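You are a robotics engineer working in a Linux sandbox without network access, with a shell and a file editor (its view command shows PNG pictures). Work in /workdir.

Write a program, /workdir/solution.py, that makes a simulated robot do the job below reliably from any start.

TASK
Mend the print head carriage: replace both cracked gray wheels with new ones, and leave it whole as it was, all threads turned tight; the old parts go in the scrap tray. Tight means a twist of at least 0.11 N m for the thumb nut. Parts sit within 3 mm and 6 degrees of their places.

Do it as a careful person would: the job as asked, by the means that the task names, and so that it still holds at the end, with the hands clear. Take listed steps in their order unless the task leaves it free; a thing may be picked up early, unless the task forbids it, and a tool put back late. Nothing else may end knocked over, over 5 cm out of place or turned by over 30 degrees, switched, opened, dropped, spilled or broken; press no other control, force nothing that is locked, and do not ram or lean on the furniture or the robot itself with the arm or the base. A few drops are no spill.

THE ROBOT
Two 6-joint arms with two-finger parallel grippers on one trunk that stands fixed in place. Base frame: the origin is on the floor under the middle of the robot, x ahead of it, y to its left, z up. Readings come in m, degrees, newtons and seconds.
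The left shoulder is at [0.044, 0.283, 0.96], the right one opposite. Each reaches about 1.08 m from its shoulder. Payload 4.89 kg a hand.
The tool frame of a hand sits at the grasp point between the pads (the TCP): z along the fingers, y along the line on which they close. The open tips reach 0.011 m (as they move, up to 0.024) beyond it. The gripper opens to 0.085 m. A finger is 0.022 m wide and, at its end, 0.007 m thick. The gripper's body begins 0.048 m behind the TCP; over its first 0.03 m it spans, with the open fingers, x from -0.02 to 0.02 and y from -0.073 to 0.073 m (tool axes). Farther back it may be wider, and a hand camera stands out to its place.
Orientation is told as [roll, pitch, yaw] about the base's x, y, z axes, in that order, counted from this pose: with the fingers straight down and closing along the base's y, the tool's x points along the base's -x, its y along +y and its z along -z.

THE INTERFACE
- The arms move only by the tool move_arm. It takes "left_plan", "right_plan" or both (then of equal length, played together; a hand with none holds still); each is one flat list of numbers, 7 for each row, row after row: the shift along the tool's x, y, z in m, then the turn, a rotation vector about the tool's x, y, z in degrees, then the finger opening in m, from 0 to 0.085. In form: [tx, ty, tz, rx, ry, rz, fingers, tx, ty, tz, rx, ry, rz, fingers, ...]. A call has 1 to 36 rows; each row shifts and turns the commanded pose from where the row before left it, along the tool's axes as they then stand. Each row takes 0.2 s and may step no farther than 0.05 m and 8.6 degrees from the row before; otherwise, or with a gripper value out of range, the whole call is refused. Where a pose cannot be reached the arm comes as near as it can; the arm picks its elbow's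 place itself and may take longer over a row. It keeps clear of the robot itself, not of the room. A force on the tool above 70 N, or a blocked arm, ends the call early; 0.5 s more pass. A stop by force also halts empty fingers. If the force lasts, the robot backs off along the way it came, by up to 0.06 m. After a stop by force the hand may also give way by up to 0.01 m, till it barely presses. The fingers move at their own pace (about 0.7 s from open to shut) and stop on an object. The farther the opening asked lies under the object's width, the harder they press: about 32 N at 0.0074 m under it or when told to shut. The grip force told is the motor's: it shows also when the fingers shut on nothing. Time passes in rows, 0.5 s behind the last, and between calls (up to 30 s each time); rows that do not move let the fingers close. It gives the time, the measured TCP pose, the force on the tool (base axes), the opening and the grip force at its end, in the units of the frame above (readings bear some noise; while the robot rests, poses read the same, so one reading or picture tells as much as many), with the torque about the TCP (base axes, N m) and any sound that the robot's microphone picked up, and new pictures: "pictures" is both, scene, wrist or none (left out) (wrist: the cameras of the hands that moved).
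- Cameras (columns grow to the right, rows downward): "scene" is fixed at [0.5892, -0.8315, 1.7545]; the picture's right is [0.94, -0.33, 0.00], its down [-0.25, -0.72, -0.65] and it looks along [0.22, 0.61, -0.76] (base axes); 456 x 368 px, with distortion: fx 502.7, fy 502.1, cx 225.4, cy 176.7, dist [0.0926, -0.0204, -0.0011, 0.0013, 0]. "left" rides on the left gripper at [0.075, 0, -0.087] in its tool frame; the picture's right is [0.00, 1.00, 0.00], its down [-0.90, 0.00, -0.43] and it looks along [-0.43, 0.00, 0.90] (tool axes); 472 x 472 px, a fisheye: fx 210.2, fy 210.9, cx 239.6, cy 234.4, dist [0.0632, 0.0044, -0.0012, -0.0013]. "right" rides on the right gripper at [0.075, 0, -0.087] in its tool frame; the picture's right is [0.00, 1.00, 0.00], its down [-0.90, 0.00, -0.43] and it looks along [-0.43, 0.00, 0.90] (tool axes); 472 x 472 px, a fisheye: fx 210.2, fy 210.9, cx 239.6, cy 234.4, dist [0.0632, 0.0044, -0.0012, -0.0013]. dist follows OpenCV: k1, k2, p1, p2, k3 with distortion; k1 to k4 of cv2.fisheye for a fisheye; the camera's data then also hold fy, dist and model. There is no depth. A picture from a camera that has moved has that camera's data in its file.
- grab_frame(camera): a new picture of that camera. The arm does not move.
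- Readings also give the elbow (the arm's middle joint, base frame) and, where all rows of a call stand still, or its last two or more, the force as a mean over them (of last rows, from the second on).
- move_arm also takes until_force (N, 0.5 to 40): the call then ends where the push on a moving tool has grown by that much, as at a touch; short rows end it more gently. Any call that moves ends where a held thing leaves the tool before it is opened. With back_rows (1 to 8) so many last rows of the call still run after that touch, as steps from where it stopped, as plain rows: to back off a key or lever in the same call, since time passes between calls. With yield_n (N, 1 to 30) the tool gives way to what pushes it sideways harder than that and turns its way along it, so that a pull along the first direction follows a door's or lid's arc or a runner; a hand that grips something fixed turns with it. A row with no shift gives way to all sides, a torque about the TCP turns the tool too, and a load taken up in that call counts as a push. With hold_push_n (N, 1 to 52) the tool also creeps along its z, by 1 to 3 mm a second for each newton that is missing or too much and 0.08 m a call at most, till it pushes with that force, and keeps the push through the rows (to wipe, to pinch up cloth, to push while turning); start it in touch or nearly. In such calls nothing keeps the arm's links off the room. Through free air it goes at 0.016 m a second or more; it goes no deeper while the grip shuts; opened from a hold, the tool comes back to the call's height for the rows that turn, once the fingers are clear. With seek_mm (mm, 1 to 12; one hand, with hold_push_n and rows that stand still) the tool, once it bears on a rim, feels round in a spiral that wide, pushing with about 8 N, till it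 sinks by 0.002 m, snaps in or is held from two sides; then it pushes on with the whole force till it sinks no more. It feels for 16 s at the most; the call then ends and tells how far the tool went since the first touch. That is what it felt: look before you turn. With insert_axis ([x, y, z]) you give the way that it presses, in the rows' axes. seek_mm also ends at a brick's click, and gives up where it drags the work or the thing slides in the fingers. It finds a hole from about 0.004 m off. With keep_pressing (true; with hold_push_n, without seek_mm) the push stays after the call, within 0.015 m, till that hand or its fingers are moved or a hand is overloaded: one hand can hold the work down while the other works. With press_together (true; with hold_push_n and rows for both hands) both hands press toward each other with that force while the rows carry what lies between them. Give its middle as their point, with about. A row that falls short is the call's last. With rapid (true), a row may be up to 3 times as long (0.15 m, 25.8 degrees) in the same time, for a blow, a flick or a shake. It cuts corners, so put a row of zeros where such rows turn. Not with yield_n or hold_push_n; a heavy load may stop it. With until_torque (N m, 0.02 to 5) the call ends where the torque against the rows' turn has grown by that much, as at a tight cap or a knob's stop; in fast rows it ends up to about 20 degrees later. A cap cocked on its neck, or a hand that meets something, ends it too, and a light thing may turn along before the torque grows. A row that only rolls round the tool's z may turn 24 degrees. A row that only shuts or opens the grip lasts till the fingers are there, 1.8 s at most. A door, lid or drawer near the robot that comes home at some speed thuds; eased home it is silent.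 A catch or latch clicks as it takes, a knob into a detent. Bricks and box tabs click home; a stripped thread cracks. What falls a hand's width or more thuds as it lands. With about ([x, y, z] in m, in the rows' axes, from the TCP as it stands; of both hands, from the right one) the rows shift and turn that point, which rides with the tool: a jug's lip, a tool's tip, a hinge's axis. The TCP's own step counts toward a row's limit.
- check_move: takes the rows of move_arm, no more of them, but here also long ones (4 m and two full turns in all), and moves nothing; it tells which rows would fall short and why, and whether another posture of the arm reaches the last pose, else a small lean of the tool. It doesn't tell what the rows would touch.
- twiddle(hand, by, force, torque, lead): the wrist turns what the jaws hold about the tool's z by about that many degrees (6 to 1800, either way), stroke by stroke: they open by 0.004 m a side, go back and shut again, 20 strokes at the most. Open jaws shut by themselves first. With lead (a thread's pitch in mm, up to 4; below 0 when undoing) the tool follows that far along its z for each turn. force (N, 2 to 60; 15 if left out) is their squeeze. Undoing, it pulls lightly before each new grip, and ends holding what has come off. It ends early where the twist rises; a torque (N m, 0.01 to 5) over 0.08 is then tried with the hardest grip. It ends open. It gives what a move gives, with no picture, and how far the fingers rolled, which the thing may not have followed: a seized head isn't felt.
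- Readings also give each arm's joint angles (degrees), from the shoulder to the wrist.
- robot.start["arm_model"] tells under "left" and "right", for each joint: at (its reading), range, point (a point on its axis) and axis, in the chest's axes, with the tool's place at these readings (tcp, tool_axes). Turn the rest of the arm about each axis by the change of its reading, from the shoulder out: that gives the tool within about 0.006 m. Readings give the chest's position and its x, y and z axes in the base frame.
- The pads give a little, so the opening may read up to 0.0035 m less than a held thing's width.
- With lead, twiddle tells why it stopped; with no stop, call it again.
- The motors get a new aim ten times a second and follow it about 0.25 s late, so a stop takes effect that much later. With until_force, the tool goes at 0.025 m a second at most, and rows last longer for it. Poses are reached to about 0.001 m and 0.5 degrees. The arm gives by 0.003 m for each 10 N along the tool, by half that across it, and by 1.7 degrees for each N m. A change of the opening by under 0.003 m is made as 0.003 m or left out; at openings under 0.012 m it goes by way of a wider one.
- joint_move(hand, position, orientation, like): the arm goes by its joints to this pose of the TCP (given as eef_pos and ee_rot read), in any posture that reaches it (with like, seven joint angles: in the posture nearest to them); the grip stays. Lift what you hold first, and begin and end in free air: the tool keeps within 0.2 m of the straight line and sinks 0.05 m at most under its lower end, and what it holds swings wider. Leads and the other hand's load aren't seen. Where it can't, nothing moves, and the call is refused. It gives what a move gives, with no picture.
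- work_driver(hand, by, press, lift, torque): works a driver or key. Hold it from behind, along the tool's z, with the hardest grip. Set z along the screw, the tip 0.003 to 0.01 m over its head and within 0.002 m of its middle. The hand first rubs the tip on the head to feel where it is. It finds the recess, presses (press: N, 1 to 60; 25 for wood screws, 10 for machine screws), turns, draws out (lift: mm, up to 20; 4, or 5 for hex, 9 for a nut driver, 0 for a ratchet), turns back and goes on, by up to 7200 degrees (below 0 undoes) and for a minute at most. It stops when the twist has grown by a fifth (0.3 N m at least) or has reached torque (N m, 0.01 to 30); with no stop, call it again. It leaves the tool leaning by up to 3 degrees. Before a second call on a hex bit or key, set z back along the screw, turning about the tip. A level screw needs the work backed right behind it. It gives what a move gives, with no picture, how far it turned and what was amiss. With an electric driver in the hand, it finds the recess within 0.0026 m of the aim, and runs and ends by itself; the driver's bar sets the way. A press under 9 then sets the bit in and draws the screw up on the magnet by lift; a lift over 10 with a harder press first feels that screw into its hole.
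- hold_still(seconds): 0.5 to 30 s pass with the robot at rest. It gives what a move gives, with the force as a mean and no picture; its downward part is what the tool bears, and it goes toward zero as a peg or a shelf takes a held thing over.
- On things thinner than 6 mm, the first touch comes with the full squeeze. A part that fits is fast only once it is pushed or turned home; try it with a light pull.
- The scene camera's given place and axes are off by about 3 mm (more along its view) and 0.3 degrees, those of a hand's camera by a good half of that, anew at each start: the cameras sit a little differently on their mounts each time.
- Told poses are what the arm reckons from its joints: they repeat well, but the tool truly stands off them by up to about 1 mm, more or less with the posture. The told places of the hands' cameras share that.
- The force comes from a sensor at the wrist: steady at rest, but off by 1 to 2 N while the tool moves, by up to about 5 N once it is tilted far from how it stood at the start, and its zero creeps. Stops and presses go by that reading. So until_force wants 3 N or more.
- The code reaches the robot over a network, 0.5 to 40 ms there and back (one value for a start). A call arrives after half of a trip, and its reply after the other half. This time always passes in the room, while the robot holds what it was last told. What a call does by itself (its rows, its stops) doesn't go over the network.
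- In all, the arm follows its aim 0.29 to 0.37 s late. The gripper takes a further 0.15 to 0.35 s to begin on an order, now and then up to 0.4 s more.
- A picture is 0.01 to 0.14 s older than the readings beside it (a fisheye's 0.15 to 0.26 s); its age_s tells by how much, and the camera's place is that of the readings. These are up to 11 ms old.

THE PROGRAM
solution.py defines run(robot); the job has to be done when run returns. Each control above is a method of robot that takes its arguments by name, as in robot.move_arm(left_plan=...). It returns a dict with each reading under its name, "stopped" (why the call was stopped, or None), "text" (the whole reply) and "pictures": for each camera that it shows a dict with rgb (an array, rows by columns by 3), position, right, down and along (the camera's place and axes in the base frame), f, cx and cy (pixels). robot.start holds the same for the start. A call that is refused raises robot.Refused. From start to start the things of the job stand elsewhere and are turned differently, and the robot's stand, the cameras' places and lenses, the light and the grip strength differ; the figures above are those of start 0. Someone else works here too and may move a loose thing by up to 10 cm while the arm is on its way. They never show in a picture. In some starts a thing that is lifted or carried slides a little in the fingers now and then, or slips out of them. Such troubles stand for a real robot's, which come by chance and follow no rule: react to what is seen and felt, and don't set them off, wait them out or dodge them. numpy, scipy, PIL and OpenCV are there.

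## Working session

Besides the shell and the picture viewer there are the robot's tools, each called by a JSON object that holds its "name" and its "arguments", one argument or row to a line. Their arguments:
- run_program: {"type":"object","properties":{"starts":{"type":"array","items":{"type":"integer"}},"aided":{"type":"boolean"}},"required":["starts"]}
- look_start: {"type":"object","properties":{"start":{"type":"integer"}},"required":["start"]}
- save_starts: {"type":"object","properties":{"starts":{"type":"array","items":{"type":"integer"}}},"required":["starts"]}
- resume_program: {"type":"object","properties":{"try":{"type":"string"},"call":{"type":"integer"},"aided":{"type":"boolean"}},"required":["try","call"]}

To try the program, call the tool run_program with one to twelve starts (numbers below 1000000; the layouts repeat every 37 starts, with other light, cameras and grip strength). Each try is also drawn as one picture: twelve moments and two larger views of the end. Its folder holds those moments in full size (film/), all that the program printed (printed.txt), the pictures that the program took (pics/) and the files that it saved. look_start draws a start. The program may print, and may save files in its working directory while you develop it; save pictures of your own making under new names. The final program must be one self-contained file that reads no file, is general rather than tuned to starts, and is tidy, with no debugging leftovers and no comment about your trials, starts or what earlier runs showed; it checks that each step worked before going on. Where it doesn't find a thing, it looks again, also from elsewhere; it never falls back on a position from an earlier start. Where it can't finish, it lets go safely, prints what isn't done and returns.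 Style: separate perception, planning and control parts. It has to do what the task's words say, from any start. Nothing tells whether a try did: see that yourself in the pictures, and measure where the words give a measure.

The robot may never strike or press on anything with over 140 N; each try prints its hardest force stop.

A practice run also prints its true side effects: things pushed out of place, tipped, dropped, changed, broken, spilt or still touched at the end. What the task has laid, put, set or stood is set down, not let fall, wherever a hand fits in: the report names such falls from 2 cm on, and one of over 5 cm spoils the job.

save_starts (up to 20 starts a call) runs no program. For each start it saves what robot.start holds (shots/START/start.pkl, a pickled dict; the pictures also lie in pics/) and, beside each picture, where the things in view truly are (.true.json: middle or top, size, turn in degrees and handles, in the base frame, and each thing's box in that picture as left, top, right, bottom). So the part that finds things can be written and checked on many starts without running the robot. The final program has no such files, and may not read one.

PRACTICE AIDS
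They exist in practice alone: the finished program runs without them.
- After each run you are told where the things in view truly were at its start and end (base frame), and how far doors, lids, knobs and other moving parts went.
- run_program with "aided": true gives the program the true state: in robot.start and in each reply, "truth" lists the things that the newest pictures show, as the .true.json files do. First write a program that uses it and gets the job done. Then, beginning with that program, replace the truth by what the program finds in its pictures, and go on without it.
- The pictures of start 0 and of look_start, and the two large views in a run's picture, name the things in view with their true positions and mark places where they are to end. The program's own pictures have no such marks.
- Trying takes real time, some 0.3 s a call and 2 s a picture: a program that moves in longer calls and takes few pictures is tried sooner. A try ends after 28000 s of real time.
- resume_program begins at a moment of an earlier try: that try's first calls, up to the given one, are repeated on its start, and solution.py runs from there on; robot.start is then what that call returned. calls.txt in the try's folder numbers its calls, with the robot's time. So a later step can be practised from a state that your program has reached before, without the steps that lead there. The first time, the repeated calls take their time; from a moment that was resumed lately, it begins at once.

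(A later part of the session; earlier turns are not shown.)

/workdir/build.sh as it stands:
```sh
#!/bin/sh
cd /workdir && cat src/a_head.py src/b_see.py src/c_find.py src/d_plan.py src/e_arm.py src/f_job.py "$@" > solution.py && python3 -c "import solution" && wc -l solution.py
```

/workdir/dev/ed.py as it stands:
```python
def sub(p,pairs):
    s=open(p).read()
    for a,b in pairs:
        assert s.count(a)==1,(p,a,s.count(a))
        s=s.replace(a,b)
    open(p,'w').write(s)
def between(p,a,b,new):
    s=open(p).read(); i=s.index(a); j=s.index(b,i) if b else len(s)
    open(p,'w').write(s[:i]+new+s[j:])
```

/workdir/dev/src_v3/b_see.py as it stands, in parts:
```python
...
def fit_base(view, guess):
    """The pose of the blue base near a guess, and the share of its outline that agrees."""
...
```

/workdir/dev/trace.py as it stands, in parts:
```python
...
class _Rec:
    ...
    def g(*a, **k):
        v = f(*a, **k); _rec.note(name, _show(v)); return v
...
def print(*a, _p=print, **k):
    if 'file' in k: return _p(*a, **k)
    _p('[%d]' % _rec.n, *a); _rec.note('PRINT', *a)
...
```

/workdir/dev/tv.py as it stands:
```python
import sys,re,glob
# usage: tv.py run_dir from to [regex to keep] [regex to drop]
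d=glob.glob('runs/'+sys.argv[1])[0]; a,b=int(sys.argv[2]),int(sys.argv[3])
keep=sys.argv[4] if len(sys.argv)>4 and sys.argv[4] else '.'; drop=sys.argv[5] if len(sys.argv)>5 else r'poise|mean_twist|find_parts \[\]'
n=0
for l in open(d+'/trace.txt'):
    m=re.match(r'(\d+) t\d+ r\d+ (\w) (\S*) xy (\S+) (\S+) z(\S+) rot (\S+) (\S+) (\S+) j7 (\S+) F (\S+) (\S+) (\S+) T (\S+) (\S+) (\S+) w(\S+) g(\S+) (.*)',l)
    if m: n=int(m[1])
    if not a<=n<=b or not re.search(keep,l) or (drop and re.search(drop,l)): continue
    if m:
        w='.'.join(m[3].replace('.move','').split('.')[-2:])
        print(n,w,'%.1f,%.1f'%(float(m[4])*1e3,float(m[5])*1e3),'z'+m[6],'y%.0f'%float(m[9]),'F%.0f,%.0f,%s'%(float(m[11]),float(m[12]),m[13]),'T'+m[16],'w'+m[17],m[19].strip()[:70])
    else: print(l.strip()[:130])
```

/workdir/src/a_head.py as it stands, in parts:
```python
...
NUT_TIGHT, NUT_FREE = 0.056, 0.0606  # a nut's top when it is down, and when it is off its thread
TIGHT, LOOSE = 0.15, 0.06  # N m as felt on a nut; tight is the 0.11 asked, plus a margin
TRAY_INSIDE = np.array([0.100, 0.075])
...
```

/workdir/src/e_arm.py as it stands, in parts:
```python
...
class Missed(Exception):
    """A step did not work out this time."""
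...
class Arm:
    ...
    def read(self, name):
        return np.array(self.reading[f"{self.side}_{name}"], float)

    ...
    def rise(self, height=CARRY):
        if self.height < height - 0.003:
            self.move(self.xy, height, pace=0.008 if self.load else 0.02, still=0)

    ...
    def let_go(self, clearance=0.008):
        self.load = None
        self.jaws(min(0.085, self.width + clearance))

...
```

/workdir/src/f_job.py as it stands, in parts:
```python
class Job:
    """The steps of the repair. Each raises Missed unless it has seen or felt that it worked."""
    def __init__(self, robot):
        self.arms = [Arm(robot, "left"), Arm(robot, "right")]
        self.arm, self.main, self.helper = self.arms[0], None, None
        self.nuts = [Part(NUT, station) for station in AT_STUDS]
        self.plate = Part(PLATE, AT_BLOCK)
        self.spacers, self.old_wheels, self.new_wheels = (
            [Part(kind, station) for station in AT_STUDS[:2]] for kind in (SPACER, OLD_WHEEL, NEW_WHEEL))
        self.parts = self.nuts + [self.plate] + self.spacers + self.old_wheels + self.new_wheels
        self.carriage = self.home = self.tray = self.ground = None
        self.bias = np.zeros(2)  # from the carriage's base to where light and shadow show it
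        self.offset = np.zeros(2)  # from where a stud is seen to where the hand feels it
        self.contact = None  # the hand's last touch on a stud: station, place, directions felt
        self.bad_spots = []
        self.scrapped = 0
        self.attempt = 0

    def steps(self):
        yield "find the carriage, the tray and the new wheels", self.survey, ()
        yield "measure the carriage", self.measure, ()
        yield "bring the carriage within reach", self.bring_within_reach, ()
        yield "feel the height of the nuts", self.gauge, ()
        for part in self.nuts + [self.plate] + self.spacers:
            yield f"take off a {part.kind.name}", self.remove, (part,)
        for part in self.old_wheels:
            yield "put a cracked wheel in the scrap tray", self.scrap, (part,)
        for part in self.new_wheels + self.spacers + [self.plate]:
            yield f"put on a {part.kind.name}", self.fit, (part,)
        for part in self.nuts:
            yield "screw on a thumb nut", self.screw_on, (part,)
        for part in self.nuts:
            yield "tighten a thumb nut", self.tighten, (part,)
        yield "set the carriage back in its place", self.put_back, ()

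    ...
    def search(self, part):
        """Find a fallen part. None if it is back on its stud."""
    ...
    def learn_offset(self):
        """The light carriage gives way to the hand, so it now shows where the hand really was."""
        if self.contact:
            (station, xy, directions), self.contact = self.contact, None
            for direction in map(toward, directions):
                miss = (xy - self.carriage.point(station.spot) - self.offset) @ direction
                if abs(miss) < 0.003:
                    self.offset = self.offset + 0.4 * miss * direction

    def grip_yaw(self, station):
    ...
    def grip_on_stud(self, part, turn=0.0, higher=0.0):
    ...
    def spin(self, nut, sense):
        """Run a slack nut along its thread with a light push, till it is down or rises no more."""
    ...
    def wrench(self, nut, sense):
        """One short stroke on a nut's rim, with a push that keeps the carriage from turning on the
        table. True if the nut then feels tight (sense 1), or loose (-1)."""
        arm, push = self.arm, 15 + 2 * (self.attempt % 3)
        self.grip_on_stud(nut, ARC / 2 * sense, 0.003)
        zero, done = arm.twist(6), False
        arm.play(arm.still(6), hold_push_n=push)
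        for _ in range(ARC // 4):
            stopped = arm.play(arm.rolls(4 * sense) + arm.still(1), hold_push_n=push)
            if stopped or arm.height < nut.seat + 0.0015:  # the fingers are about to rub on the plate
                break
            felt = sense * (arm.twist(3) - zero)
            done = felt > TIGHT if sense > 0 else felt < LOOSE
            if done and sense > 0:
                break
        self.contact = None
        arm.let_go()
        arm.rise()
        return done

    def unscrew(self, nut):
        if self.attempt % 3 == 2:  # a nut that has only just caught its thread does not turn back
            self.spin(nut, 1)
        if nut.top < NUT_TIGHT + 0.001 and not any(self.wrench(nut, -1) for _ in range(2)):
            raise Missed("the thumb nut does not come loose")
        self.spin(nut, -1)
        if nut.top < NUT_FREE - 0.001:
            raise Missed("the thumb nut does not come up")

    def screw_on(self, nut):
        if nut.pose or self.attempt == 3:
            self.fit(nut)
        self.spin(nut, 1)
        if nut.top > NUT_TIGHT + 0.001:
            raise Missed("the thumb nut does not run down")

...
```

{"name": "run_program", "arguments": {
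  "starts": [64,2,5,8,13,43],
  "aided": true
}}

```text
start 64: the program ran to its end; ended at 828 s after 461 calls; force stops 0; side effects: none; picture: runs/023_start64/film.png
truly, at the start (base frame, m): print head carriage middle [0.847, 0.032, 0.769], turned -7.0 degrees; roller wheel middle [0.808, 0.305, 0.745], turned 48.0 degrees; roller wheel middle [0.905, 0.257, 0.745], turned -100.0 degrees; roller wheel middle [0.845, 0.011, 0.764], turned -7.0 degrees; front plate middle [0.847, 0.032, 0.79], turned -7.0 degrees; thumb nut middle [0.821, 0.055, 0.79], turned -7.0 degrees; thumb nut middle [0.877, 0.049, 0.79], turned -7.0 degrees; thumb nut middle [0.845, 0.011, 0.79], turned -7.0 degrees; cracked gray wheel middle [0.821, 0.055, 0.764], turned -7.0 degrees; scrap tray inside top [0.94, -0.09, 0.744], turned -90.0 degrees
truly, at the end (base frame, m): print head carriage middle [0.855, 0.044, 0.769], turned -5.0 degrees; roller wheel middle [0.808, 0.305, 0.745], turned 48.0 degrees; roller wheel middle [0.905, 0.257, 0.745], turned -100.0 degrees; brass spacer middle [0.853, 0.023, 0.754], turned -5.0 degrees; roller wheel middle [0.853, 0.023, 0.764], turned -5.0 degrees; front plate middle [0.855, 0.044, 0.79], turned -5.0 degrees; thumb nut middle [0.829, 0.066, 0.791], turned 16.0 degrees; thumb nut middle [0.885, 0.061, 0.791], turned 106.0 degrees; thumb nut middle [0.853, 0.023, 0.791], turned -89.0 degrees; cracked gray wheel middle [0.829, 0.066, 0.764], turned -5.0 degrees; cracked gray wheel middle [0.885, 0.061, 0.764], turned -5.0 degrees; scrap tray inside top [0.94, -0.09, 0.744], turned -90.0 degrees
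[461] The carriage is mended.

start 2: the program ran to its end; ended at 850 s after 466 calls; force stops 0; side effects: none; picture: runs/023_start2/film.png
truly, at the start (base frame, m): print head carriage middle [0.745, 0.284, 0.769], turned -96.0 degrees; roller wheel middle [0.882, 0.077, 0.745], turned 11.0 degrees; roller wheel middle [0.904, 0.236, 0.745], turned 20.0 degrees; roller wheel middle [0.724, 0.287, 0.764], turned -96.0 degrees; front plate middle [0.744, 0.284, 0.79], turned -96.0 degrees; thumb nut middle [0.767, 0.31, 0.79], turned -96.0 degrees; thumb nut middle [0.761, 0.254, 0.79], turned -96.0 degrees; thumb nut middle [0.724, 0.287, 0.79], turned -96.0 degrees; cracked gray wheel middle [0.767, 0.31, 0.764], turned -96.0 degrees; cracked gray wheel middle [0.761, 0.254, 0.764], turned -96.0 degrees; scrap tray inside top [0.769, 0.095, 0.744], turned 44.0 degrees; scrap tray middle [0.769, 0.095, 0.751], turned 44.0 degrees
truly, at the end (base frame, m): print head carriage middle [0.762, 0.278, 0.769], turned -38.0 degrees; roller wheel middle [0.882, 0.077, 0.745], turned 11.0 degrees; roller wheel middle [0.904, 0.236, 0.745], turned 20.0 degrees; roller wheel middle [0.75, 0.261, 0.764], turned -38.0 degrees; front plate middle [0.762, 0.277, 0.79], turned -38.0 degrees; thumb nut middle [0.752, 0.311, 0.791], turned -54.0 degrees; thumb nut middle [0.797, 0.276, 0.791], turned 176.0 degrees; thumb nut middle [0.75, 0.262, 0.791], turned -73.0 degrees; cracked gray wheel middle [0.753, 0.31, 0.764], turned -38.0 degrees; cracked gray wheel middle [0.797, 0.276, 0.764], turned -39.0 degrees; scrap tray inside top [0.769, 0.095, 0.744], turned 44.0 degrees
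[466] The carriage is mended.

start 5: the program ran to its end; ended at 789 s after 432 calls; force stops 0; side effects: none; picture: runs/023_start5/film.png
truly, at the start (base frame, m): print head carriage middle [0.787, 0.125, 0.769], turned -155.0 degrees; brass spacer middle [0.821, 0.118, 0.754], turned -155.0 degrees; roller wheel middle [0.885, 0.511, 0.745], turned -176.0 degrees; aluminum spacer middle [0.821, 0.118, 0.775], turned -155.0 degrees; brass spacer middle [0.77, 0.095, 0.754], turned -155.0 degrees; roller wheel middle [0.753, 0.412, 0.745], turned -168.0 degrees; aluminum spacer middle [0.77, 0.095, 0.775], turned -155.0 degrees; roller wheel middle [0.779, 0.143, 0.764], turned -155.0 degrees; front plate middle [0.787, 0.125, 0.79], turned -155.0 degrees; thumb nut middle [0.821, 0.118, 0.79], turned -155.0 degrees; thumb nut middle [0.77, 0.095, 0.79], turned -155.0 degrees; thumb nut middle [0.779, 0.143, 0.79], turned -155.0 degrees; cracked gray wheel middle [0.821, 0.118, 0.764], turned -155.0 degrees; cracked gray wheel middle [0.77, 0.095, 0.764], turned -155.0 degrees; scrap tray inside top [0.84, -0.04, 0.744], turned -90.0 degrees
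truly, at the end (base frame, m): print head carriage middle [0.823, 0.122, 0.769], turned -158.0 degrees; brass spacer middle [0.857, 0.114, 0.754], turned -158.0 degrees; roller wheel middle [0.885, 0.511, 0.745], turned -176.0 degrees; aluminum spacer middle [0.857, 0.114, 0.775], turned -158.0 degrees; brass spacer middle [0.805, 0.093, 0.754], turned -158.0 degrees; roller wheel middle [0.753, 0.412, 0.745], turned -168.0 degrees; aluminum spacer middle [0.805, 0.093, 0.775], turned -158.0 degrees; roller wheel middle [0.816, 0.141, 0.764], turned -158.0 degrees; front plate middle [0.824, 0.122, 0.79], turned -158.0 degrees; thumb nut middle [0.857, 0.114, 0.791], turned -137.0 degrees; thumb nut middle [0.805, 0.093, 0.791], turned -164.0 degrees; thumb nut middle [0.816, 0.141, 0.791], turned -180.0 degrees; cracked gray wheel middle [0.857, 0.114, 0.764], turned -158.0 degrees; cracked gray wheel middle [0.805, 0.093, 0.764], turned -158.0 degrees; scrap tray inside top [0.84, -0.04, 0.744], turned -90.0 degrees
[432] The carriage is mended.

start 8: the program ran to its end; ended at 873 s after 503 calls; force stops 0; side effects: none; picture: runs/023_start8/film.png
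truly, at the start (base frame, m): print head carriage middle [0.763, 0.114, 0.769], turned -86.0 degrees; roller wheel middle [0.785, 0.284, 0.745], turned -74.0 degrees; roller wheel middle [0.832, 0.321, 0.745], turned 123.0 degrees; aluminum spacer middle [0.784, 0.087, 0.775], turned -86.0 degrees; roller wheel middle [0.742, 0.112, 0.764], turned -86.0 degrees; front plate middle [0.762, 0.113, 0.79], turned -86.0 degrees; thumb nut middle [0.781, 0.143, 0.79], turned -86.0 degrees; thumb nut middle [0.784, 0.087, 0.79], turned -86.0 degrees; thumb nut middle [0.742, 0.112, 0.79], turned -86.0 degrees; cracked gray wheel middle [0.781, 0.143, 0.764], turned -86.0 degrees; cracked gray wheel middle [0.784, 0.087, 0.764], turned -86.0 degrees; scrap tray inside top [0.922, 0.063, 0.744], turned -1.0 degrees
truly, at the end (base frame, m): print head carriage middle [0.78, 0.124, 0.769], turned -83.0 degrees; roller wheel middle [0.785, 0.284, 0.745], turned -74.0 degrees; roller wheel middle [0.832, 0.321, 0.745], turned 123.0 degrees; aluminum spacer middle [0.803, 0.099, 0.775], turned -83.0 degrees; roller wheel middle [0.76, 0.122, 0.764], turned -84.0 degrees; aluminum spacer middle [0.76, 0.122, 0.775], turned -83.0 degrees; front plate middle [0.78, 0.125, 0.79], turned -83.0 degrees; thumb nut middle [0.796, 0.155, 0.791], turned -92.0 degrees; thumb nut middle [0.803, 0.099, 0.791], turned -151.0 degrees; thumb nut middle [0.76, 0.122, 0.791], turned -116.0 degrees; cracked gray wheel middle [0.796, 0.155, 0.764], turned -83.0 degrees; cracked gray wheel middle [0.803, 0.099, 0.764], turned -83.0 degrees; scrap tray inside top [0.922, 0.063, 0.744], turned -1.0 degrees
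[503] The carriage is mended.

start 13: the program ran to its end; ended at 783 s after 446 calls; force stops 0; side effects: none; picture: runs/023_start13/film.png
truly, at the start (base frame, m): print head carriage middle [0.676, 0.203, 0.769], turned -25.0 degrees; roller wheel middle [0.748, 0.052, 0.745], turned -146.0 degrees; aluminum spacer middle [0.66, 0.233, 0.775], turned -25.0 degrees; roller wheel middle [0.783, 0.459, 0.745], turned 75.0 degrees; roller wheel middle [0.668, 0.185, 0.764], turned -25.0 degrees; front plate middle [0.676, 0.203, 0.79], turned -25.0 degrees; thumb nut middle [0.66, 0.233, 0.79], turned -25.0 degrees; thumb nut middle [0.71, 0.21, 0.79], turned -25.0 degrees; thumb nut middle [0.668, 0.185, 0.79], turned -25.0 degrees; cracked gray wheel middle [0.66, 0.233, 0.764], turned -25.0 degrees; cracked gray wheel middle [0.71, 0.21, 0.764], turned -25.0 degrees; scrap tray inside top [0.79, -0.09, 0.744], turned -90.0 degrees; scrap tray middle [0.79, -0.09, 0.751], turned -90.0 degrees
truly, at the end (base frame, m): print head carriage middle [0.699, 0.212, 0.769], turned -37.0 degrees; roller wheel middle [0.748, 0.052, 0.745], turned -146.0 degrees; aluminum spacer middle [0.689, 0.245, 0.775], turned -37.0 degrees; roller wheel middle [0.783, 0.459, 0.745], turned 75.0 degrees; roller wheel middle [0.687, 0.195, 0.764], turned -37.0 degrees; front plate middle [0.7, 0.212, 0.79], turned -37.0 degrees; thumb nut middle [0.689, 0.244, 0.791], turned 2.0 degrees; thumb nut middle [0.734, 0.211, 0.791], turned 104.0 degrees; thumb nut middle [0.687, 0.195, 0.791], turned 105.0 degrees; cracked gray wheel middle [0.689, 0.245, 0.764], turned -37.0 degrees; cracked gray wheel middle [0.734, 0.211, 0.764], turned -38.0 degrees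; scrap tray inside top [0.79, -0.09, 0.744], turned -90.0 degrees
[446] The carriage is mended.

start 43: the program ran to its end; ended at 840 s after 456 calls; force stops 0; side effects: none; picture: runs/023_start43/film.png
truly, at the start (base frame, m): print head carriage middle [0.825, 0.055, 0.769], turned -112.0 degrees; roller wheel middle [0.918, 0.336, 0.745], turned 149.0 degrees; roller wheel middle [0.89, 0.214, 0.745], turned -19.0 degrees; roller wheel middle [0.806, 0.062, 0.764], turned -112.0 degrees; front plate middle [0.824, 0.055, 0.79], turned -112.0 degrees; thumb nut middle [0.854, 0.073, 0.79], turned -112.0 degrees; thumb nut middle [0.833, 0.021, 0.79], turned -112.0 degrees; thumb nut middle [0.806, 0.062, 0.79], turned -112.0 degrees; cracked gray wheel middle [0.854, 0.073, 0.764], turned -112.0 degrees; cracked gray wheel middle [0.833, 0.021, 0.764], turned -112.0 degrees; scrap tray inside top [0.94, -0.14, 0.744], turned -90.0 degrees; scrap tray middle [0.94, -0.14, 0.751], turned -90.0 degrees
truly, at the end (base frame, m): print head carriage middle [0.839, 0.057, 0.769], turned -111.0 degrees; roller wheel middle [0.918, 0.336, 0.745], turned 149.0 degrees; brass spacer middle [0.848, 0.024, 0.754], turned -110.0 degrees; roller wheel middle [0.89, 0.214, 0.745], turned -19.0 degrees; roller wheel middle [0.821, 0.065, 0.764], turned -111.0 degrees; front plate middle [0.839, 0.057, 0.79], turned -111.0 degrees; thumb nut middle [0.868, 0.076, 0.791], turned -82.0 degrees; thumb nut middle [0.848, 0.024, 0.791], turned 146.0 degrees; thumb nut middle [0.82, 0.064, 0.791], turned 19.0 degrees; cracked gray wheel middle [0.868, 0.076, 0.764], turned -111.0 degrees; cracked gray wheel middle [0.848, 0.024, 0.764],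 turned -110.0 degrees; scrap tray inside top [0.94, -0.14, 0.744], turned -90.0 degrees
[456] The carriage is mended.
```

```bash
cd /workdir; python dev/wb.py 023
```

```text
runs/023_start13
    45 loose r685 g35 z49.4 dz-0.3 [2 18 18 16 12 10 6 4 4 4 4 4 4] T   [ 1.9 -1.1] 1.7
   135 tight r689 g38 z48.7 dz-0.7 [-2 14 9 11 12 19 20] T   [0.8 2.5] -3.4
   153 loose r637 g35 z49.3 dz-0.3 [-0 19 19 16 15 11 8 4 4 3 3 3 -1] T   [3.3 0.5] 0.3
   243 tight r641 g38 z49.8 dz-0.2 [-2 16 18 18] T   [0.5 1. ] -1.0
   264 loose r652 g38 z49.4 dz-1.1 [-2 10 14 20 18 16 14 10 8 2 4 2 4] T   [ 1.4 -1.4] 1.0
   346 tight r657 g35 z49.1 dz0.1 [2 18 17 23] T   [ 3.8 -0.5] -1.9
   367 loose r702 g38 z49.6 dz-0.2 [1 16 16 15 12 10 6 3 3 2 2 0 2] T   [ 2.2 -0.8] 2.1
   397 loose r652 g36 z49.4 dz-0.4 [-1 20 16 15 10 8 6 4 2 2 2 2 4] T   [ 2. -0.] 0.1
   427 loose r666 g37 z50.7 dz-0.2 [-2 17 17 15 13 10 7 5 1 3 3 3 3] T 
runs/023_start2
    51 loose r722 g30 z49.2 dz-0.3 [-1 20 18 15 15 8 7 5 4 4 5 3 5] T   [ 0.8 -0.2] 1.3
   123 tight r727 g32 z50.0 dz-0.4 [2 6 10 15 16 20] T   [ 1.  -0.3] -1.0
   140 loose r716 g33 z49.5 dz0.0 [0 20 20 16 15 12 10 6 2 2 2 3 3] T   [ 2.6 -1.3] 0.6
   231 tight r720 g31 z49.9 dz0.0 [-2 16 18 20] T   [0.6 0. ] -0.4
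   249 loose r695 g34 z49.1 dz-1.5 [-2 16 9 17 19 16 14 11 7 6 4 3 4] T   [ 1.2 -1.7] 2.1
   337 tight r700 g30 z49.4 dz-0.7 [2 1 2 4 2 4 4 3 2 8 11 13 15] F   [ 2.6 -0.7] 0.6
   366 tight r703 g32 z49.1 dz-0.2 [2 15 19 18] T   [ 1.5 -0.1] -0.1
   387 loose r749 g33 z50.0 dz-0.2 [1 16 12 7 7 5 6 4 3 5 4 4 4] T   [ 0.4 -0.8] 0.2
   417 loose r700 g34 z49.4 dz0.0 [2 14 13 12 7 4 4 1 2 3 4 5 5] T   [ 1.4 -0.1] 0.2
   447 loose r707 g34 z49.2 dz-0.1 [-2 21 20 16 12 9 5 2 -3 3 3 0 3] T 
runs/023_start43
    48 loose r869 g35 z49.4 dz-0.1 [-1 20 21 16 14 10 7 5 3 3 4 4 3] T   [ 1.3 -0.5] 1.1
   132 tight r868 g36 z49.2 dz-0.2 [2 16 20 20] T   [2.  0.1] -0.6
   147 loose r866 g36 z49.0 dz-0.1 [1 18 20 16 13 12 9 5 5 3 3 4 4] T   [ 1.3 -1.2] 2.1
   227 tight r869 g35 z49.1 dz-0.1 [-2 3 3 2 3 2 2 3 2 3 2 1 3] F   [ 0.6 -0.5] -0.2
   256 tight r870 g38 z49.7 dz-0.1 [1 2 3 2 2 2 6 8 11 14 18 19] T   [ 0.5 -0.2] -0.7
   285 loose r832 g35 z49.5 dz-1.0 [-2 3 19 19 19 15 11 10 7 4 3 3 3] T   [1.8 0.7] -0.2
   358 tight r833 g36 z50.0 dz-0.3 [1 2 6 7 11 13 16 18] T   [1.2 1.1] -1.1
   383 loose r875 g38 z49.5 dz0.0 [-2 19 18 15 12 9 7 3 3 3 3 4 3] T   [ 0.4 -1.2] 1.0
   413 loose r875 g38 z49.2 dz-0.4 [2 19 17 13 13 7 6 3 3 4 4 3 3] T   [ 2.  -1.3] 3.4
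   437 loose r838 g37 z50.3 dz-0.4 [-2 14 17 13 12 9 6 4 4 3 3 3 1] T 
runs/023_start5
    45 loose r783 g32 z50.3 dz-0.6 [-0 20 18 17 13 13 10 4 6 2 3 4 3] T   [ 1.1 -0.7] 1.3
   125 tight r790 g31 z50.2 dz-0.5 [1 17 20 19] T   [ 0.3 -0.6] -0.2
   146 loose r837 g32 z49.5 dz0.1 [-0 18 16 15 10 10 7 3 2 3 4 3 1] T   [1.1 0. ] 1.7
   228 tight r840 g31 z49.4 dz-0.3 [2 3 4 3 3 6 4 6 10 12 15 16 19] T   [2.  1.2] -1.9
   258 loose r795 g34 z49.9 dz-1.6 [2 6 18 20 18 15 14 9 8 -0 3 3 2] T   [ 2.9 -0.8] -1.0
   341 tight r801 g31 z49.6 dz-0.5 [2 20 18 24] T   [1.  1.1] -2.0
   359 loose r809 g32 z49.7 dz-1.8 [-2 -0 8 18 17 12 11 6 5 2 1 3 3] T   [ 0.5 -0.7] 0.6
   383 loose r850 g32 z49.7 dz-2.0 [-2 3 14 17 13 10 11 6 4 1 2 5 5] T   [ 1.2 -0.6] 1.1
   413 loose r804 g33 z49.2 dz-2.1 [1 7 11 16 16 18 3 11 7 5 3 1 2] T 
runs/023_start64
    60 loose r882 g24 z49.9 dz-0.4 [1 20 20 16 15 11 7 6 3 2 2 2 3] T   [ 3.2 -1.5] 3.8
   143 tight r887 g24 z49.5 dz-3.6 [-2 15 13 8 10 19 19] T   [0.7 0.8] -0.9
   167 loose r836 g26 z49.9 dz-0.1 [0 20 18 16 12 8 8 4 2 3 2 2 2] T   [1.9 0.4] 0.1
   252 tight r839 g25 z49.3 dz-2.1 [-1 4 -3 7 9 10 11 14 18 18] T   [-0.   0.4] -1.2
   279 loose r879 g26 z49.4 dz-2.1 [-0 8 11 17 20 17 13 10 10 4 3 3 5] T   [ 0.9 -0.3] 0.8
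   361 tight r881 g24 z49.8 dz-4.0 [1 13 14 15 10 11 7 10 19 19] T   [1.7 0.2] -0.1
   382 loose r897 g26 z49.7 dz-0.5 [0 20 18 13 12 9 2 4 1 3 3 3 4] T   [1. 0.] 1.1
   412 loose r844 g25 z49.5 dz-3.0 [-0 15 13 8 19 19 17 15 12 9 5 6 4] T   [1.8 0.3] 0.2
   442 loose r886 g26 z49.9 dz-3.3 [-3 12 10 7 16 16 16 13 9 6 4 3 1] T 
runs/023_start8
    48 loose r797 g41 z48.8 dz-0.2 [-0 18 18 16 12 10 8 4 2 3 4 3 6] T   [ 1.8 -0.9] 1.4
   136 tight r801 g44 z50.1 dz-0.6 [1 3 4 4 4 4 3 3 3 3 3 2 1] F   [1.  0.5] 0.5
   165 tight r801 g44 z49.6 dz-0.4 [2 3 4 3 4 2 4 3 3 2 3 2 2] F   [1.5 0.3] 0.5
   194 tight r802 g43 z49.4 dz-0.2 [1 3 3 2 6 9 12 14 17 16] T   [2.  0.4] -0.5
   221 loose r775 g43 z49.8 dz0.1 [2 17 19 17 13 10 7 5 4 4 4 3 3] T   [ 2.1 -0.5] 2.2
   297 tight r776 g43 z49.4 dz-0.4 [0 2 3 6 8 13 14 16 19] T   [1.3 0.4] -0.8
   317 loose r756 g43 z49.9 dz-0.7 [-1 11 18 19 17 15 13 10 7 3 4 4 4] T   [1.4 1. ] -0.1
   403 tight r756 g42 z49.9 dz-0.2 [2 17 20 20] T   [-0.4  1. ] -0.9
   424 loose r804 g43 z49.3 dz0.0 [-2 18 14 12 10 6 4 5 2 4 2 5 2] T   [ 1.1 -0.7] 0.5
   454 loose r779 g41 z49.5 dz-0.6 [2 17 17 15 12 9 5 4 2 1 3 4 3] T   [ 2.8 -0.7] 2.4
   484 loose r759 g42 z49.8 dz0.0 [-1 21 18 15 12 9 4 3 4 2 2 3 4] T 
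```

```bash
cd /workdir; grep -n "fit_base\|find_carriage\|PRINT" runs/023_start2/trace.txt | cut -c1-140; python dev/tv.py 023_start2 100 135 "" "poise|travel"; python dev/tv.py 023_start2 380 400 "" "poise|travel"
```

```text
8:   # find_carriage [None 0.0000]
9:   # find_carriage [None 0.0000]
10:   # find_carriage [None 0.0000]
11:   # find_carriage [(0.7469,0.2855,263.5) 0.7179]
12:   # find_carriage [(0.7477,0.2833,263.6) 0.7708]
25:   # find_carriage [(0.7468,0.2849,263.7) 0.5702]
33:   # fit_base [(0.7451,0.2828,263.5) 0.7020] moved [ 0.2 -0. ] -0.1
47:   # fit_base [(0.7449,0.2827,263.6) 0.5364] moved [-0.2 -0.1] 0.1
77:   # fit_base [(0.7457,0.2825,264.9) 0.5556] moved [ 0.8 -0.2] 1.3
103:   # fit_base [(0.7426,0.2728,274.4) 0.4980] moved [-3.1 -9.6] 9.5
126:   # fit_base [(0.7446,0.2727,271.2) 0.5154] moved [ 1.9 -0.1] -3.2
144:   # fit_base [(0.7456,0.2725,270.2) 0.7077] moved [ 1.  -0.3] -1.0
168:   # fit_base [(0.7481,0.2711,270.8) 0.7104] moved [ 2.6 -1.3] 0.6
197:   # fit_base [(0.7565,0.2684,284.4) 0.2529] moved [ 8.4 -2.7] 13.6
199:   # find_carriage [(0.7586,0.2692,288.1) 0.7197]
201:   # fit_base [(0.7588,0.2691,288.3) 0.7066] moved [ 0.1 -0.1] 0.2
230:   # fit_base [(0.7574,0.2690,283.0) 0.7093] moved [-1.4 -0.1] -5.3
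252:   # fit_base [(0.7580,0.2690,282.6) 0.7020] moved [0.6 0. ] -0.4
279:   # fit_base [(0.7592,0.2673,284.7) 0.6445] moved [ 1.2 -1.7] 2.1
311:   # fit_base [(0.7592,0.2673,284.7) 0.0000] moved [0. 0.] 0.0
313:   # find_carriage [(0.7551,0.2813,321.8) 0.6318]
315:   # fit_base [(0.7552,0.2811,321.9) 0.7059] moved [-0.1 -0.1] 0.0
344:   # fit_base [(0.7553,0.2792,319.8) 0.6914] moved [ 0.1 -2. ] -2.1
368:   # fit_base [(0.7580,0.2785,320.3) 0.6680] moved [ 2.6 -0.7] 0.6
390:   # fit_base [(0.7595,0.2784,320.3) 0.6192] moved [ 1.5 -0.1] -0.1
421:   # fit_base [(0.7599,0.2776,320.4) 0.6923] moved [ 0.4 -0.8] 0.2
452:   # fit_base [(0.7613,0.2774,320.6) 0.6381] moved [ 1.4 -0.1] 0.2
484:   # PRINT The carriage is mended.
100 touch_nut.touch 764.7,246.4 z60.7 y165 F-0,-0,-0.3 T0.01 w9.2 stopped in row 3 (left hand): TOUCH
101 screw_on.spin 764.7,246.3 z63.7 y165 F0,-0,-0.9 T-0.01 w9.2 
102 screw_on.spin 765.1,246.9 z60.0 y-171 F0,0,3.7 T0.02 w9.2 
103 screw_on.spin 764.9,246.8 z62.9 y165 F-0,0,-0.5 T-0.01 w9.2 
104 screw_on.spin 764.9,246.5 z59.3 y-171 F-1,-0,3.4 T0.01 w9.2 
105 screw_on.spin 764.7,246.7 z63.0 y165 F-0,0,-0.7 T-0.01 w9.2 
106 screw_on.spin 765.6,246.5 z58.7 y-171 F-0,0,3.9 T0.02 w9.2 
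107 screw_on.spin 764.5,246.7 z61.5 y165 F-0,0,-0.7 T-0.03 w9.2 
108 screw_on.spin 765.3,246.7 z58.0 y-171 F-0,0,2.9 T0.05 w9.2 
109 screw_on.spin 764.8,246.8 z61.2 y165 F-0,0,-0.6 T0.02 w9.2 
110 screw_on.spin 765.7,247.0 z57.4 y-171 F-1,0,2.1 T-0.01 w9.2 
111 screw_on.spin 764.9,246.7 z60.6 y165 F-0,-0,-0.3 T-0.01 w9.2 
112 screw_on.spin 764.9,246.5 z56.7 y-171 F-0,1,2.7 T0.03 w9.2 
113 screw_on.spin 764.7,246.6 z60.3 y165 F-0,0,-0.4 T-0.02 w9.2 
114 screw_on.spin 764.7,246.3 z55.9 y-171 F-1,0,4.2 T0.02 w9.2 
115 screw_on.spin 764.6,246.2 z64.1 y-171 F-1,-1,-0.2 T-0.02 w9.2 
116 ready.rise 764.9,246.5 z76.2 y-171 F0,0,-1.0 T0.00 w9.2 
# fit_base [(0.7446,0.2727,271.2) 0.5154] moved [ 1.9 -0.1] -3.2
122 grip_on_stud.descend 765.4,245.0 z49.9 y-48 F-0,0,0.1 T-0.01 w33.2 
123 grip.jaws 765.4,245.0 z50.0 y-48 F-1,0,0.3 T0.01 w26.0 
124 g.wrench 765.6,244.9 z49.8 y-48 F-4,1,13.6 T0.01 w26.0 
125 g.wrench 765.8,244.7 z49.8 y-53 F-4,1,13.9 T0.06 w26.0 
126 g.wrench 765.9,244.7 z49.8 y-56 F-4,-1,14.4 T0.09 w26.0 
127 g.wrench 765.9,244.7 z49.8 y-60 F-1,-1,13.7 T0.14 w26.0 
128 g.wrench 766.0,244.8 z49.6 y-64 F-2,-1,15.8 T0.15 w26.0 
129 g.wrench 765.9,244.8 z49.6 y-68 F-2,-1,13.7 T0.19 w26.0 
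130 let_go.jaws 765.9,244.8 z49.6 y-68 F-0,0,-0.0 T0.02 w34.9 
131 wrench.rise 765.6,245.1 z68.6 y-68 F-0,0,-0.5 T0.01 w34.9 
# wrench True
132 let_go.jaws 765.6,245.1 z68.7 y-68 F-0,0,-0.5 T0.00 w42.8 
133 clear_hand.rise 766.0,245.9 z75.9 y-68 F-1,0,-0.6 T-0.01 w42.8 
# fit_base [(0.7456,0.2725,270.2) 0.7077] moved [ 1.  -0.3] -1.0
386 grip_on_stud.descend 794.8,276.0 z49.9 y-48 F-0,0,-0.3 T0.01 w32.8 
387 grip.jaws 794.8,276.0 z50.0 y-48 F-0,0,-0.1 T0.01 w26.0 
388 g.wrench 795.2,275.9 z49.8 y-48 F-4,1,13.9 T0.00 w26.0 
389 g.wrench 795.4,275.9 z49.9 y-44 F-1,-1,13.2 T-0.15 w26.0 
390 g.wrench 795.3,276.1 z49.7 y-40 F-3,-0,15.7 T-0.11 w26.0 
391 g.wrench 795.4,276.3 z49.7 y-36 F-2,-1,15.3 T-0.06 w26.0 
392 g.wrench 795.6,276.4 z49.7 y-32 F-1,0,14.5 T-0.06 w26.0 
393 g.wrench 795.7,276.4 z49.7 y-28 F-1,0,14.2 T-0.04 w26.0 
394 g.wrench 795.8,276.6 z49.7 y-24 F-2,-0,16.5 T-0.05 w26.0 
395 g.wrench 795.8,276.6 z49.7 y-20 F-1,1,14.9 T-0.03 w26.0 
396 g.wrench 796.1,276.9 z49.8 y-16 F-1,2,14.7 T-0.02 w26.0 
397 g.wrench 796.1,277.0 z49.8 y-12 F-0,1,14.9 T-0.04 w26.0 
398 g.wrench 796.2,277.1 z49.8 y-8 F-2,1,14.2 T-0.03 w26.0 
399 g.wrench 796.2,277.2 z49.8 y-4 F-1,1,14.5 T-0.03 w26.0 
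400 g.wrench 796.2,277.3 z49.8 y0 F-1,1,14.8 T-0.03 w26.0 
```

```bash
cd /workdir; python dev/tv.py 023_start2 262 296 "" "poise|travel"; python dev/tv.py 023_start2 154 185 "" "poise|travel"; for d in runs/021_* runs/023_*; do echo $d $(grep -A3 "unscrew.spin\|screw_on.spin" $d/trace.txt | grep -c xxx) $(grep "# fit_base" $d/trace.txt | awk '{v=$NF; if (v>8||v<-8) printf "%s ", v}') "|" $(grep -c "# fit_base.* 0\.[0-3]" $d/trace.txt); done
```

```text
262 g.wrench 739.4,264.2 z47.6 y37 F-1,1,15.7 T-0.04 w25.2 
263 let_go.jaws 739.4,264.2 z47.7 y37 F-0,-1,-0.1 T-0.01 w33.2 
264 wrench.rise 738.1,264.0 z68.9 y37 F-0,-0,-1.2 T-0.01 w33.2 
# wrench True
265 ready.rise 738.3,264.2 z75.7 y37 F-0,-0,-1.3 T0.00 w33.2 
# fit_base [(0.7592,0.2673,284.7) 0.6445] moved [ 1.2 -1.7] 2.1
277 touch_nut.touch 739.5,261.6 z56.0 y-170 F-1,0,-0.2 T-0.01 w10.4 stopped in row 7 (left hand): TOUCH
278 unscrew.spin 739.7,261.6 z59.0 y-170 F-0,0,-1.2 T-0.01 w10.4 
279 unscrew.spin 739.6,261.8 z56.6 y166 F-2,0,4.7 T-0.02 w10.4 
280 unscrew.spin 739.7,261.6 z59.1 y-170 F-0,-0,-0.8 T-0.01 w10.4 
281 unscrew.spin 739.6,261.4 z57.0 y166 F-1,-2,4.2 T-0.04 w10.4 
282 unscrew.spin 739.3,261.7 z60.1 y-170 F-0,-0,-0.5 T0.00 w10.4 
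283 unscrew.spin 740.7,261.6 z57.6 y166 F1,-1,4.8 T-0.03 w10.4 
284 unscrew.spin 739.6,261.8 z60.1 y-170 F-0,-0,-0.8 T0.01 w10.4 
285 unscrew.spin 739.1,262.2 z58.2 y166 F-2,0,6.0 T-0.04 w10.4 
286 unscrew.spin 739.2,261.7 z60.2 y-170 F-1,-0,-1.2 T0.01 w10.4 
287 unscrew.spin 740.1,262.5 z58.8 y166 F0,0,3.4 T-0.03 w10.4 
288 unscrew.spin 739.3,261.9 z61.8 y-170 F-1,-1,-1.2 T-0.01 w10.4 
289 unscrew.spin 738.9,261.7 z59.3 y166 F-3,0,5.4 T-0.04 w10.4 
290 unscrew.spin 739.4,261.8 z62.1 y-170 F-1,-0,-1.1 T0.02 w10.4 
291 unscrew.spin 740.4,261.6 z59.8 y166 F1,-0,4.9 T-0.02 w10.4 
292 unscrew.spin 739.5,261.9 z62.5 y-170 F-1,0,-0.6 T0.01 w10.4 
293 unscrew.spin 739.6,262.3 z60.7 y166 F-3,0,5.8 T0.01 w10.4 
294 unscrew.spin 739.4,261.8 z63.1 y-170 F-0,-0,-0.4 T0.00 w10.4 
295 unscrew.spin 740.0,261.7 z60.6 y166 F1,-1,4.5 T-0.01 w10.4 
296 unscrew.spin 738.8,262.2 z68.4 y166 F-1,-0,-1.3 T-0.01 w10.4 
154 let_go.jaws 767.4,300.8 z49.6 y98 F-0,0,-0.3 T0.00 w33.6 
155 wrench.rise 766.1,301.1 z68.3 y98 F-0,-0,-0.5 T0.00 w33.6 
# wrench True
156 ready.rise 766.4,301.1 z75.6 y98 F0,0,-0.9 T-0.01 w33.6 
# fit_base [(0.7481,0.2711,270.8) 0.7104] moved [ 2.6 -1.3] 0.6
165 touch_nut.touch 768.2,299.3 z56.0 y-167 F-0,0,0.9 T0.01 w9.2 stopped in row 7 (left hand): TOUCH
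166 unscrew.spin 767.9,298.9 z58.8 y-167 F0,1,-0.4 T0.00 w9.2 
167 unscrew.spin 768.4,299.5 z56.6 y169 F1,1,3.7 T-0.02 w9.2 
168 unscrew.spin 767.9,299.3 z59.4 y-167 F-0,0,-0.3 T-0.01 w9.2 
169 unscrew.spin 768.2,299.1 z57.0 y170 F-0,1,4.1 T-0.03 w8.8 
170 unscrew.spin 768.1,299.2 z59.8 y-167 F-0,-0,-0.9 T-0.01 w9.2 
171 unscrew.spin 767.8,299.9 z57.4 y169 F-1,2,5.5 T-0.03 w8.8 
172 unscrew.spin 767.6,299.2 z60.6 y-167 F-1,0,-1.0 T-0.01 w9.2 
173 unscrew.spin 768.7,298.1 z58.2 y169 F0,-2,5.2 T-0.01 w8.8 
174 unscrew.spin 767.9,299.4 z60.1 y-167 F-0,0,-0.8 T-0.02 w9.2 
175 unscrew.spin 768.5,299.7 z58.9 y169 F-0,2,5.3 T-0.05 w9.2 
176 unscrew.spin 767.9,298.8 z61.1 y-167 F-1,0,-0.9 T0.00 w9.2 
177 unscrew.spin 767.9,299.4 z59.2 y170 F-1,1,3.9 T-0.02 w8.8 
178 unscrew.spin 767.9,299.2 z62.0 y-167 F-1,0,-0.7 T-0.01 w9.2 
179 unscrew.spin 768.3,298.5 z60.0 y169 F-1,-2,3.5 T0.01 w8.8 
180 unscrew.spin 768.1,299.2 z62.8 y-167 F-1,0,-0.7 T0.00 w9.2 
181 unscrew.spin 768.8,299.2 z60.7 y169 F-0,1,3.7 T-0.03 w9.2 
182 unscrew.spin 768.2,299.1 z63.7 y-167 F-0,0,-0.8 T0.00 w9.2 
183 unscrew.spin 768.4,299.0 z60.6 y170 F1,-0,3.9 T0.00 w9.2 
184 unscrew.spin 768.0,299.1 z68.4 y169 F-0,-0,-0.9 T-0.03 w9.2 
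185 ready.rise 767.9,299.0 z75.8 y169 F-1,-0,-1.5 T0.01 w9.2 
runs/021_start37 0 | 17
runs/021_start41 0 -9.9 | 17
runs/021_start43 0 | 17
runs/021_start47 0 -12.4 | 17
runs/021_start52 0 | 17
runs/021_start53 0 | 14
runs/021_start57 0 | 20
runs/021_start59 0 -9.0 | 14
runs/021_start60 0 -9.3 | 15
runs/021_start63 0 | 15
runs/021_start64 0 | 26
runs/021_start65 0 | 16
runs/023_start13 0 -13.7 | 4
runs/023_start2 0 9.5 13.6 | 9
runs/023_start43 0 | 2
runs/023_start5 0 -15.1 15.8 | 4
runs/023_start64 0 | 4
runs/023_start8 0 -10.3 | 3
```

```bash
cd /workdir; cat > dev/sy.py <<'E'
import re,glob,sys,numpy as np
for d in sorted(sum([glob.glob('runs/%s_*'%p) for p in sys.argv[1:]],[])):
    try: L=open(d+'/trace.txt').read().split('\n')
    except: continue
    out=[]; last=None; pend=None; w=0
    for l in L:
        m=re.match(r'(\d+) t\d+ r\d+ (\w) (\S*) xy (\S+) (\S+) z(\S+) rot (\S+) (\S+) (\S+) j7 (\S+) F (\S+) (\S+) (\S+) T (\S+) (\S+) (\S+) w(\S+) g(\S+) (.*)',l)
        if m and m[3].endswith('.spin'): pend='u' if 'unscrew' in m[3] else 'd'; w=float(m[17])
        m=re.search(r'# fit_base \[\((\S+),(\S+),(\S+)\) (\S+)\]',l)
        if m and float(m[4])>0.45:
            p=np.array([float(m[1])*1e3,float(m[2])*1e3,float(m[3])])
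            if pend: out.append('%s%.0f/%.0f'%(pend,(p[2]-last[2]+180)%360-180,np.linalg.norm(p[:2]-last[:2]))); pend=None
            last=p
    print(d[5:],'w%.1f'%w,' '.join(out))
E
python dev/sy.py 018 020 021 023
```

```text
018_start1 w10.6 u3/1 u2/2 u1/2
018_start12 w9.9 u1/2 u13/6 u1/1
018_start13 w9.1 u2/3 u3/4 u4/1
018_start14 w9.5 u2/2 u3/3 u2/0
018_start17 w9.9 u1/2 u1/1 u1/3
018_start2 w9.7 u3/3 u8/6 u2/1
018_start3 w9.1 u1/1 u6/3 u2/2
018_start5 w10.3 u2/2 u4/2 u4/3
018_start6 w9.6 u1/2 u5/2 u4/4
018_start7 w8.4 u4/2 u8/4 u2/2
018_start8 w9.2 u2/1 u9/4 u2/2
018_start9 w10.0 u4/5 u3/2 u1/1
020_start1 w9.9 u3/1 u1/2 u3/1 d-1/1 d-2/0 d-1/1
020_start12 w10.4 u2/3 u2/2 u1/1 d-2/4 d-2/2 d-0/1
020_start13 w9.6 u2/2 u4/4 u6/0 d-2/2 d-0/1 d-2/2
020_start14 w9.5 u2/2 u2/3 u2/1
020_start17 w9.7 u2/2 u1/0 u1/1
020_start2 w10.4 u1/2 u4/5 u1/1 d-3/2 d-1/0 d-2/1
020_start21 w10.4 u2/2 u1/1 u2/1 u0/0 d-1/0 d-4/3 d-1/3
020_start31 w10.5 u4/3 u1/0 u1/1 d-14/12 d-2/3 d-4/5
020_start32 w9.1 u1/2 u2/0 u6/4 d-1/2 d-0/1 d-1/2
020_start5 w9.6 u2/1 u4/2 u4/3 d-3/1 d-2/1 d-3/0
020_start6 w9.6 u9/8 u2/2 u2/3
020_start8 w10.4 u2/1 u6/4 u2/2
021_start37 w9.9 u1/0 u3/2 u1/1 d-0/2 d-1/0 d-1/0
021_start41 w10.4 u1/0 u3/2 u1/1 d-1/1 d-10/6 d-3/2
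021_start43 w9.7 u3/1 u4/3 u2/6 d-0/1 d-2/2 d-2/2
021_start47 w10.5 u1/1 u2/1 u0/0 d-1/2 d-1/1 d-2/1
021_start52 w9.2 u2/2 u1/1 u1/0 d-2/1 d-2/2 d-2/1
021_start53 w9.6 u5/3 u6/5 u4/2 d-1/2 d-1/1 d-2/0
021_start57 w10.3 u2/0 u2/3 u2/0 d-2/5 d-1/0 d-2/1
021_start59 w10.1 u5/2 u2/2 u6/6 d-1/1 d-1/1 d-2/0
021_start60 w9.6 u2/2 u1/2 u2/1 d-1/1 d-3/3 d-1/1
021_start63 w9.6 u1/0 u1/1 u0/1 d-0/2 d-6/4 d-3/2
021_start64 w9.9 u5/3 u2/3 u1/0 d-2/2 d-1/2 d-6/6
021_start65 w9.1 u2/2 u1/1 u0/1 d-1/1 d-3/2 d-2/1
023_start13 w10.4 u2/2 d-14/10 u5/5 d-5/4 u2/1 d-2/2
023_start2 w10.4 u10/10 d-3/2 u18/11 d-5/1 u37/14 d-2/2
023_start43 w10.5 u1/4 d-1/2 u2/1 d-2/3 u3/2 d-6/0
023_start5 w10.3 u3/3 d-16/15 u5/0 d-2/2 u16/5 d-7/2
023_start64 w10.5 u2/2 d-2/3 u2/2 d-2/1 u2/1 d-4/2
023_start8 w10.4 u3/1 d-0/2 u3/2 d-4/4 u8/4 d-10/1
```

```bash
cd /workdir; for d in runs/021_* runs/020_start2 runs/018_start2 runs/020_start5 runs/020_start13; do echo $d $(grep "# offset" $d/trace.txt | sed 's/.*offset \[\(.*\)\].*/\1/' | awk '{printf "%s,%s ", $1,$2}'); done
```

```text
runs/021_start37 0.2,0.1 0.,0.1 0.,0. 0.1,-0.1 0.,-0.1 -0.1,-0.1 -0.,-0.1 -0.3,-0. -0.2,0. -0.4,-0.1 -0.2,-0.2 -0.2,-0.1 -0.1,-0.2 -0.2,-0.3 -0.2,-0.3 -0.1,-0.3
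runs/021_start41 0.4,0.1 0.4,0.1 0.4,0.3 0.4,0.5 0.8,0.6 0.9,0.6 1.,0.6 1.,0.6 1.,0.7 1.,0.7 1.,0.7 1.,0.8 1.,0.6 1.,0.7 1.,0.9 0.9,1.1
runs/021_start43 -0.1,0. 0.,-0. -0.1,-0.8 -0.2,-1. -0.2,-1. -0.2,-1. -0.2,-1. -0.1,-1. -0.2,-1.3 -0.5,-1.4 -0.3,-1.3 -0.4,-1.4 -0.3,-1.6 -0.4,-1.6 -0.5,-1.6 -0.7,-1.6
runs/021_start47 0.,0. 0.4,0.1 0.6,-0.3 0.6,-0.4 0.7,-0.3 0.9,-0.3 0.8,-0.4 0.9,-0.4 0.8,-0.4 0.9,-0.8 0.9,-0.9 0.9,-1. 1.1,-1. 1.,-1. 0.9,-1. 0.9,-1.
runs/021_start52 0.,0.1 -0.1,0. -0.1,0.1 -0.,-0. 0.1,0.2 0.,0.2 0.,0.1 -0.2,0. -0.1,0.3 -0.,0.1 -0.,0.3 -0.,0.4 0.3,0.1 0.1,0.2 -0.1,0.2 -0.,0.2
runs/021_start53 -0.4,-0.1 -0.8,0. -0.9,0.4 -0.8,0.4 -1.1,0.3 -1.2,0.3 -1.2,0.3 -1.2,0.3 -1.5,0.6 -1.3,0.6 -1.6,0.8 -1.6,1. -1.3,0.8 -1.4,1. -1.4,1. -1.4,1.2
runs/021_start57 0.,-0. -0.4,0.3 -0.3,0.6 -0.3,0.7 -0.,0.6 -0.2,0.8 -0.2,0.8 -0.3,0.8 -0.1,1.3 -0.2,1.2 -0.,1.3 -0.1,1.2 -0.2,1.1 -0.3,0.9 -0.3,0.8 -0.4,1.1
runs/021_start59 -0.1,-0.2 0.2,-0. 0.6,-0.4 1.,-0.7 0.9,-1. 1.,-0.9 0.9,-1. 0.9,-1. 0.8,-1. 1.1,-1.2 1.2,-1.2 1.3,-1.4 1.3,-1.2 1.3,-1.3 1.1,-1.2 1.,-1.2
runs/021_start60 0.4,0.2 0.4,0.3 0.3,0.5 0.3,0.7 0.4,0.8 0.4,0.8 0.6,0.9 0.4,0.9 0.3,1.4 0.5,1.3 0.6,1.3 0.7,1.1 0.8,1.1 0.5,1.4 0.5,1.4 0.6,1.4
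runs/021_start63 -0.1,0. -0.5,0.2 -0.4,0.5 -0.4,0.5 -0.6,0.5 -0.5,0.5 -0.6,0.5 -0.8,0.6 -0.9,0.8 -0.6,0.9 -0.7,1.2 -0.5,1.1 -0.5,1.2 -0.4,1.1 -0.6,1. -0.6,0.9
runs/021_start64 0.1,-0.3 0.,-0.5 -0.3,-0.5 -0.3,-0.5 -0.3,-0.6 -0.3,-0.7 -0.3,-0.7 -0.3,-0.8 -0.5,-0.9 -0.6,-1. -1.,-1.2 -1.1,-1.3 -1.,-1.4 -0.9,-1.3 -1.,-1.2 -0.9,-1.2
runs/021_start65 0.1,0.1 0.2,0.2 0.1,0.3 0.2,0.2 0.2,0.1 -0.1,-0. 0.,0.2 -0.,0.2 -0.1,0.2 -0.2,0.1 -0.2,0.2 -0.2,0.4 0.,0.3 0.1,0.2 0.1,0.2
runs/020_start2 -0.1,-0. -0.5,0.1 -0.4,0.4 -0.4,1.1 -0.6,1.1 -0.5,1.3 -0.5,1.3 -0.5,1.5 -0.6,1.4 -0.5,1.5 -0.5,1.6 -0.5,1.6 -0.7,1.6
runs/018_start2 -0.,-0. -0.3,0.1 -0.4,0.5 -0.4,0.8 -0.2,0.9 -0.4,0.9 -0.2,1. -0.4,1.
runs/020_start5 0.,-0. -0.,0.1 -0.5,-0.2 -0.7,-0.1 -0.7,-0.1 -0.7,-0. -0.7,-0.1 -0.7,-0.4 -0.9,-0.6 -1.1,-0.6 -1.2,-0.6 -1.1,-0.6 -1.4,-0.6
runs/020_start13 0.,0.1 -0.1,-0.1 -0.5,-0. -0.5,0.1 -0.5,-0. -0.5,-0.2 -1.,-0.2 -1.1,-0.3 -1.,-0.4 -1.,-0.3 -1.,-0.3 -1.4,-0.2 -1.5,0.
```

```bash
cd /workdir; python - <<'E'
import sys; sys.path.insert(0,'dev')
from ed import *
sub('src/a_head.py',[("TIGHT, LOOSE = 0.15, 0.06","TIGHT, LOOSE = 0.16, 0.06")])
sub('src/f_job.py',[
('''        for part in self.nuts + [self.plate] + self.spacers:
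            yield f"take off''','''        for part in self.nuts:
            yield "loosen a thumb nut", self.loosen, (part,)
        for part in self.nuts + [self.plate] + self.spacers:
            yield f"take off'''),
('''        self.contact = None  # the hand's''','''        self.gain = 1.0  # how far the next touch corrects that offset
        self.contact = None  # the hand's'''),
('''self.offset = self.offset + 0.4 * miss * direction
''','''self.offset = self.offset + self.gain * miss * direction
            self.gain = max(0.4, self.gain - 0.1)
'''),
("arm, push = self.arm, 15 + 2 * (self.attempt % 3)","arm, push = self.arm, (15, 18, 12)[self.attempt % 3]"),
('''        self.contact = None
        arm.let_go()
        arm.rise()
        return done
''','''        self.contact = nut.station, arm.xy, [arm.yaw + 90]
        arm.let_go()
        arm.rise()
        return done

    def loosen(self, nut):
        if not any(self.wrench(nut, -1) for _ in range(2)):
            raise Missed("the thumb nut does not come loose")
'''),
('''        if nut.top < NUT_TIGHT + 0.001 and not any(self.wrench(nut, -1) for _ in range(2)):
            raise Missed("the thumb nut does not come loose")
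        self.spin(nut, -1)''','''        if self.attempt and nut.top < NUT_TIGHT + 0.001:
            self.loosen(nut)
        self.spin(nut, -1)'''),
])
E
cat > dev/x_grip.py <<'E'

def _steps(self):
    yield "survey", self.survey, ()
    yield "measure", self.measure, ()
    yield "reach", self.bring_within_reach, ()
    yield "gauge", self.gauge, ()
    for nut in self.nuts: yield "l", self.loosen, (nut,)
    def exp(nut):
        self.unscrew(nut); self.grip_on_stud(nut); self.arm.let_go(); self.arm.rise(); self.screw_on(nut)
    for nut in self.nuts: yield "exp", exp, (nut,)
    for nut in self.nuts: yield "t", self.tighten, (nut,)
    yield "back", self.put_back, ()
    def check(nut): self.wrench(nut,-1)
    for nut in self.nuts: yield "check", check, (nut,)
Job.steps = _steps
E
./build.sh dev/trace.py dev/x_grip.py
```

```text
1830 solution.py
```

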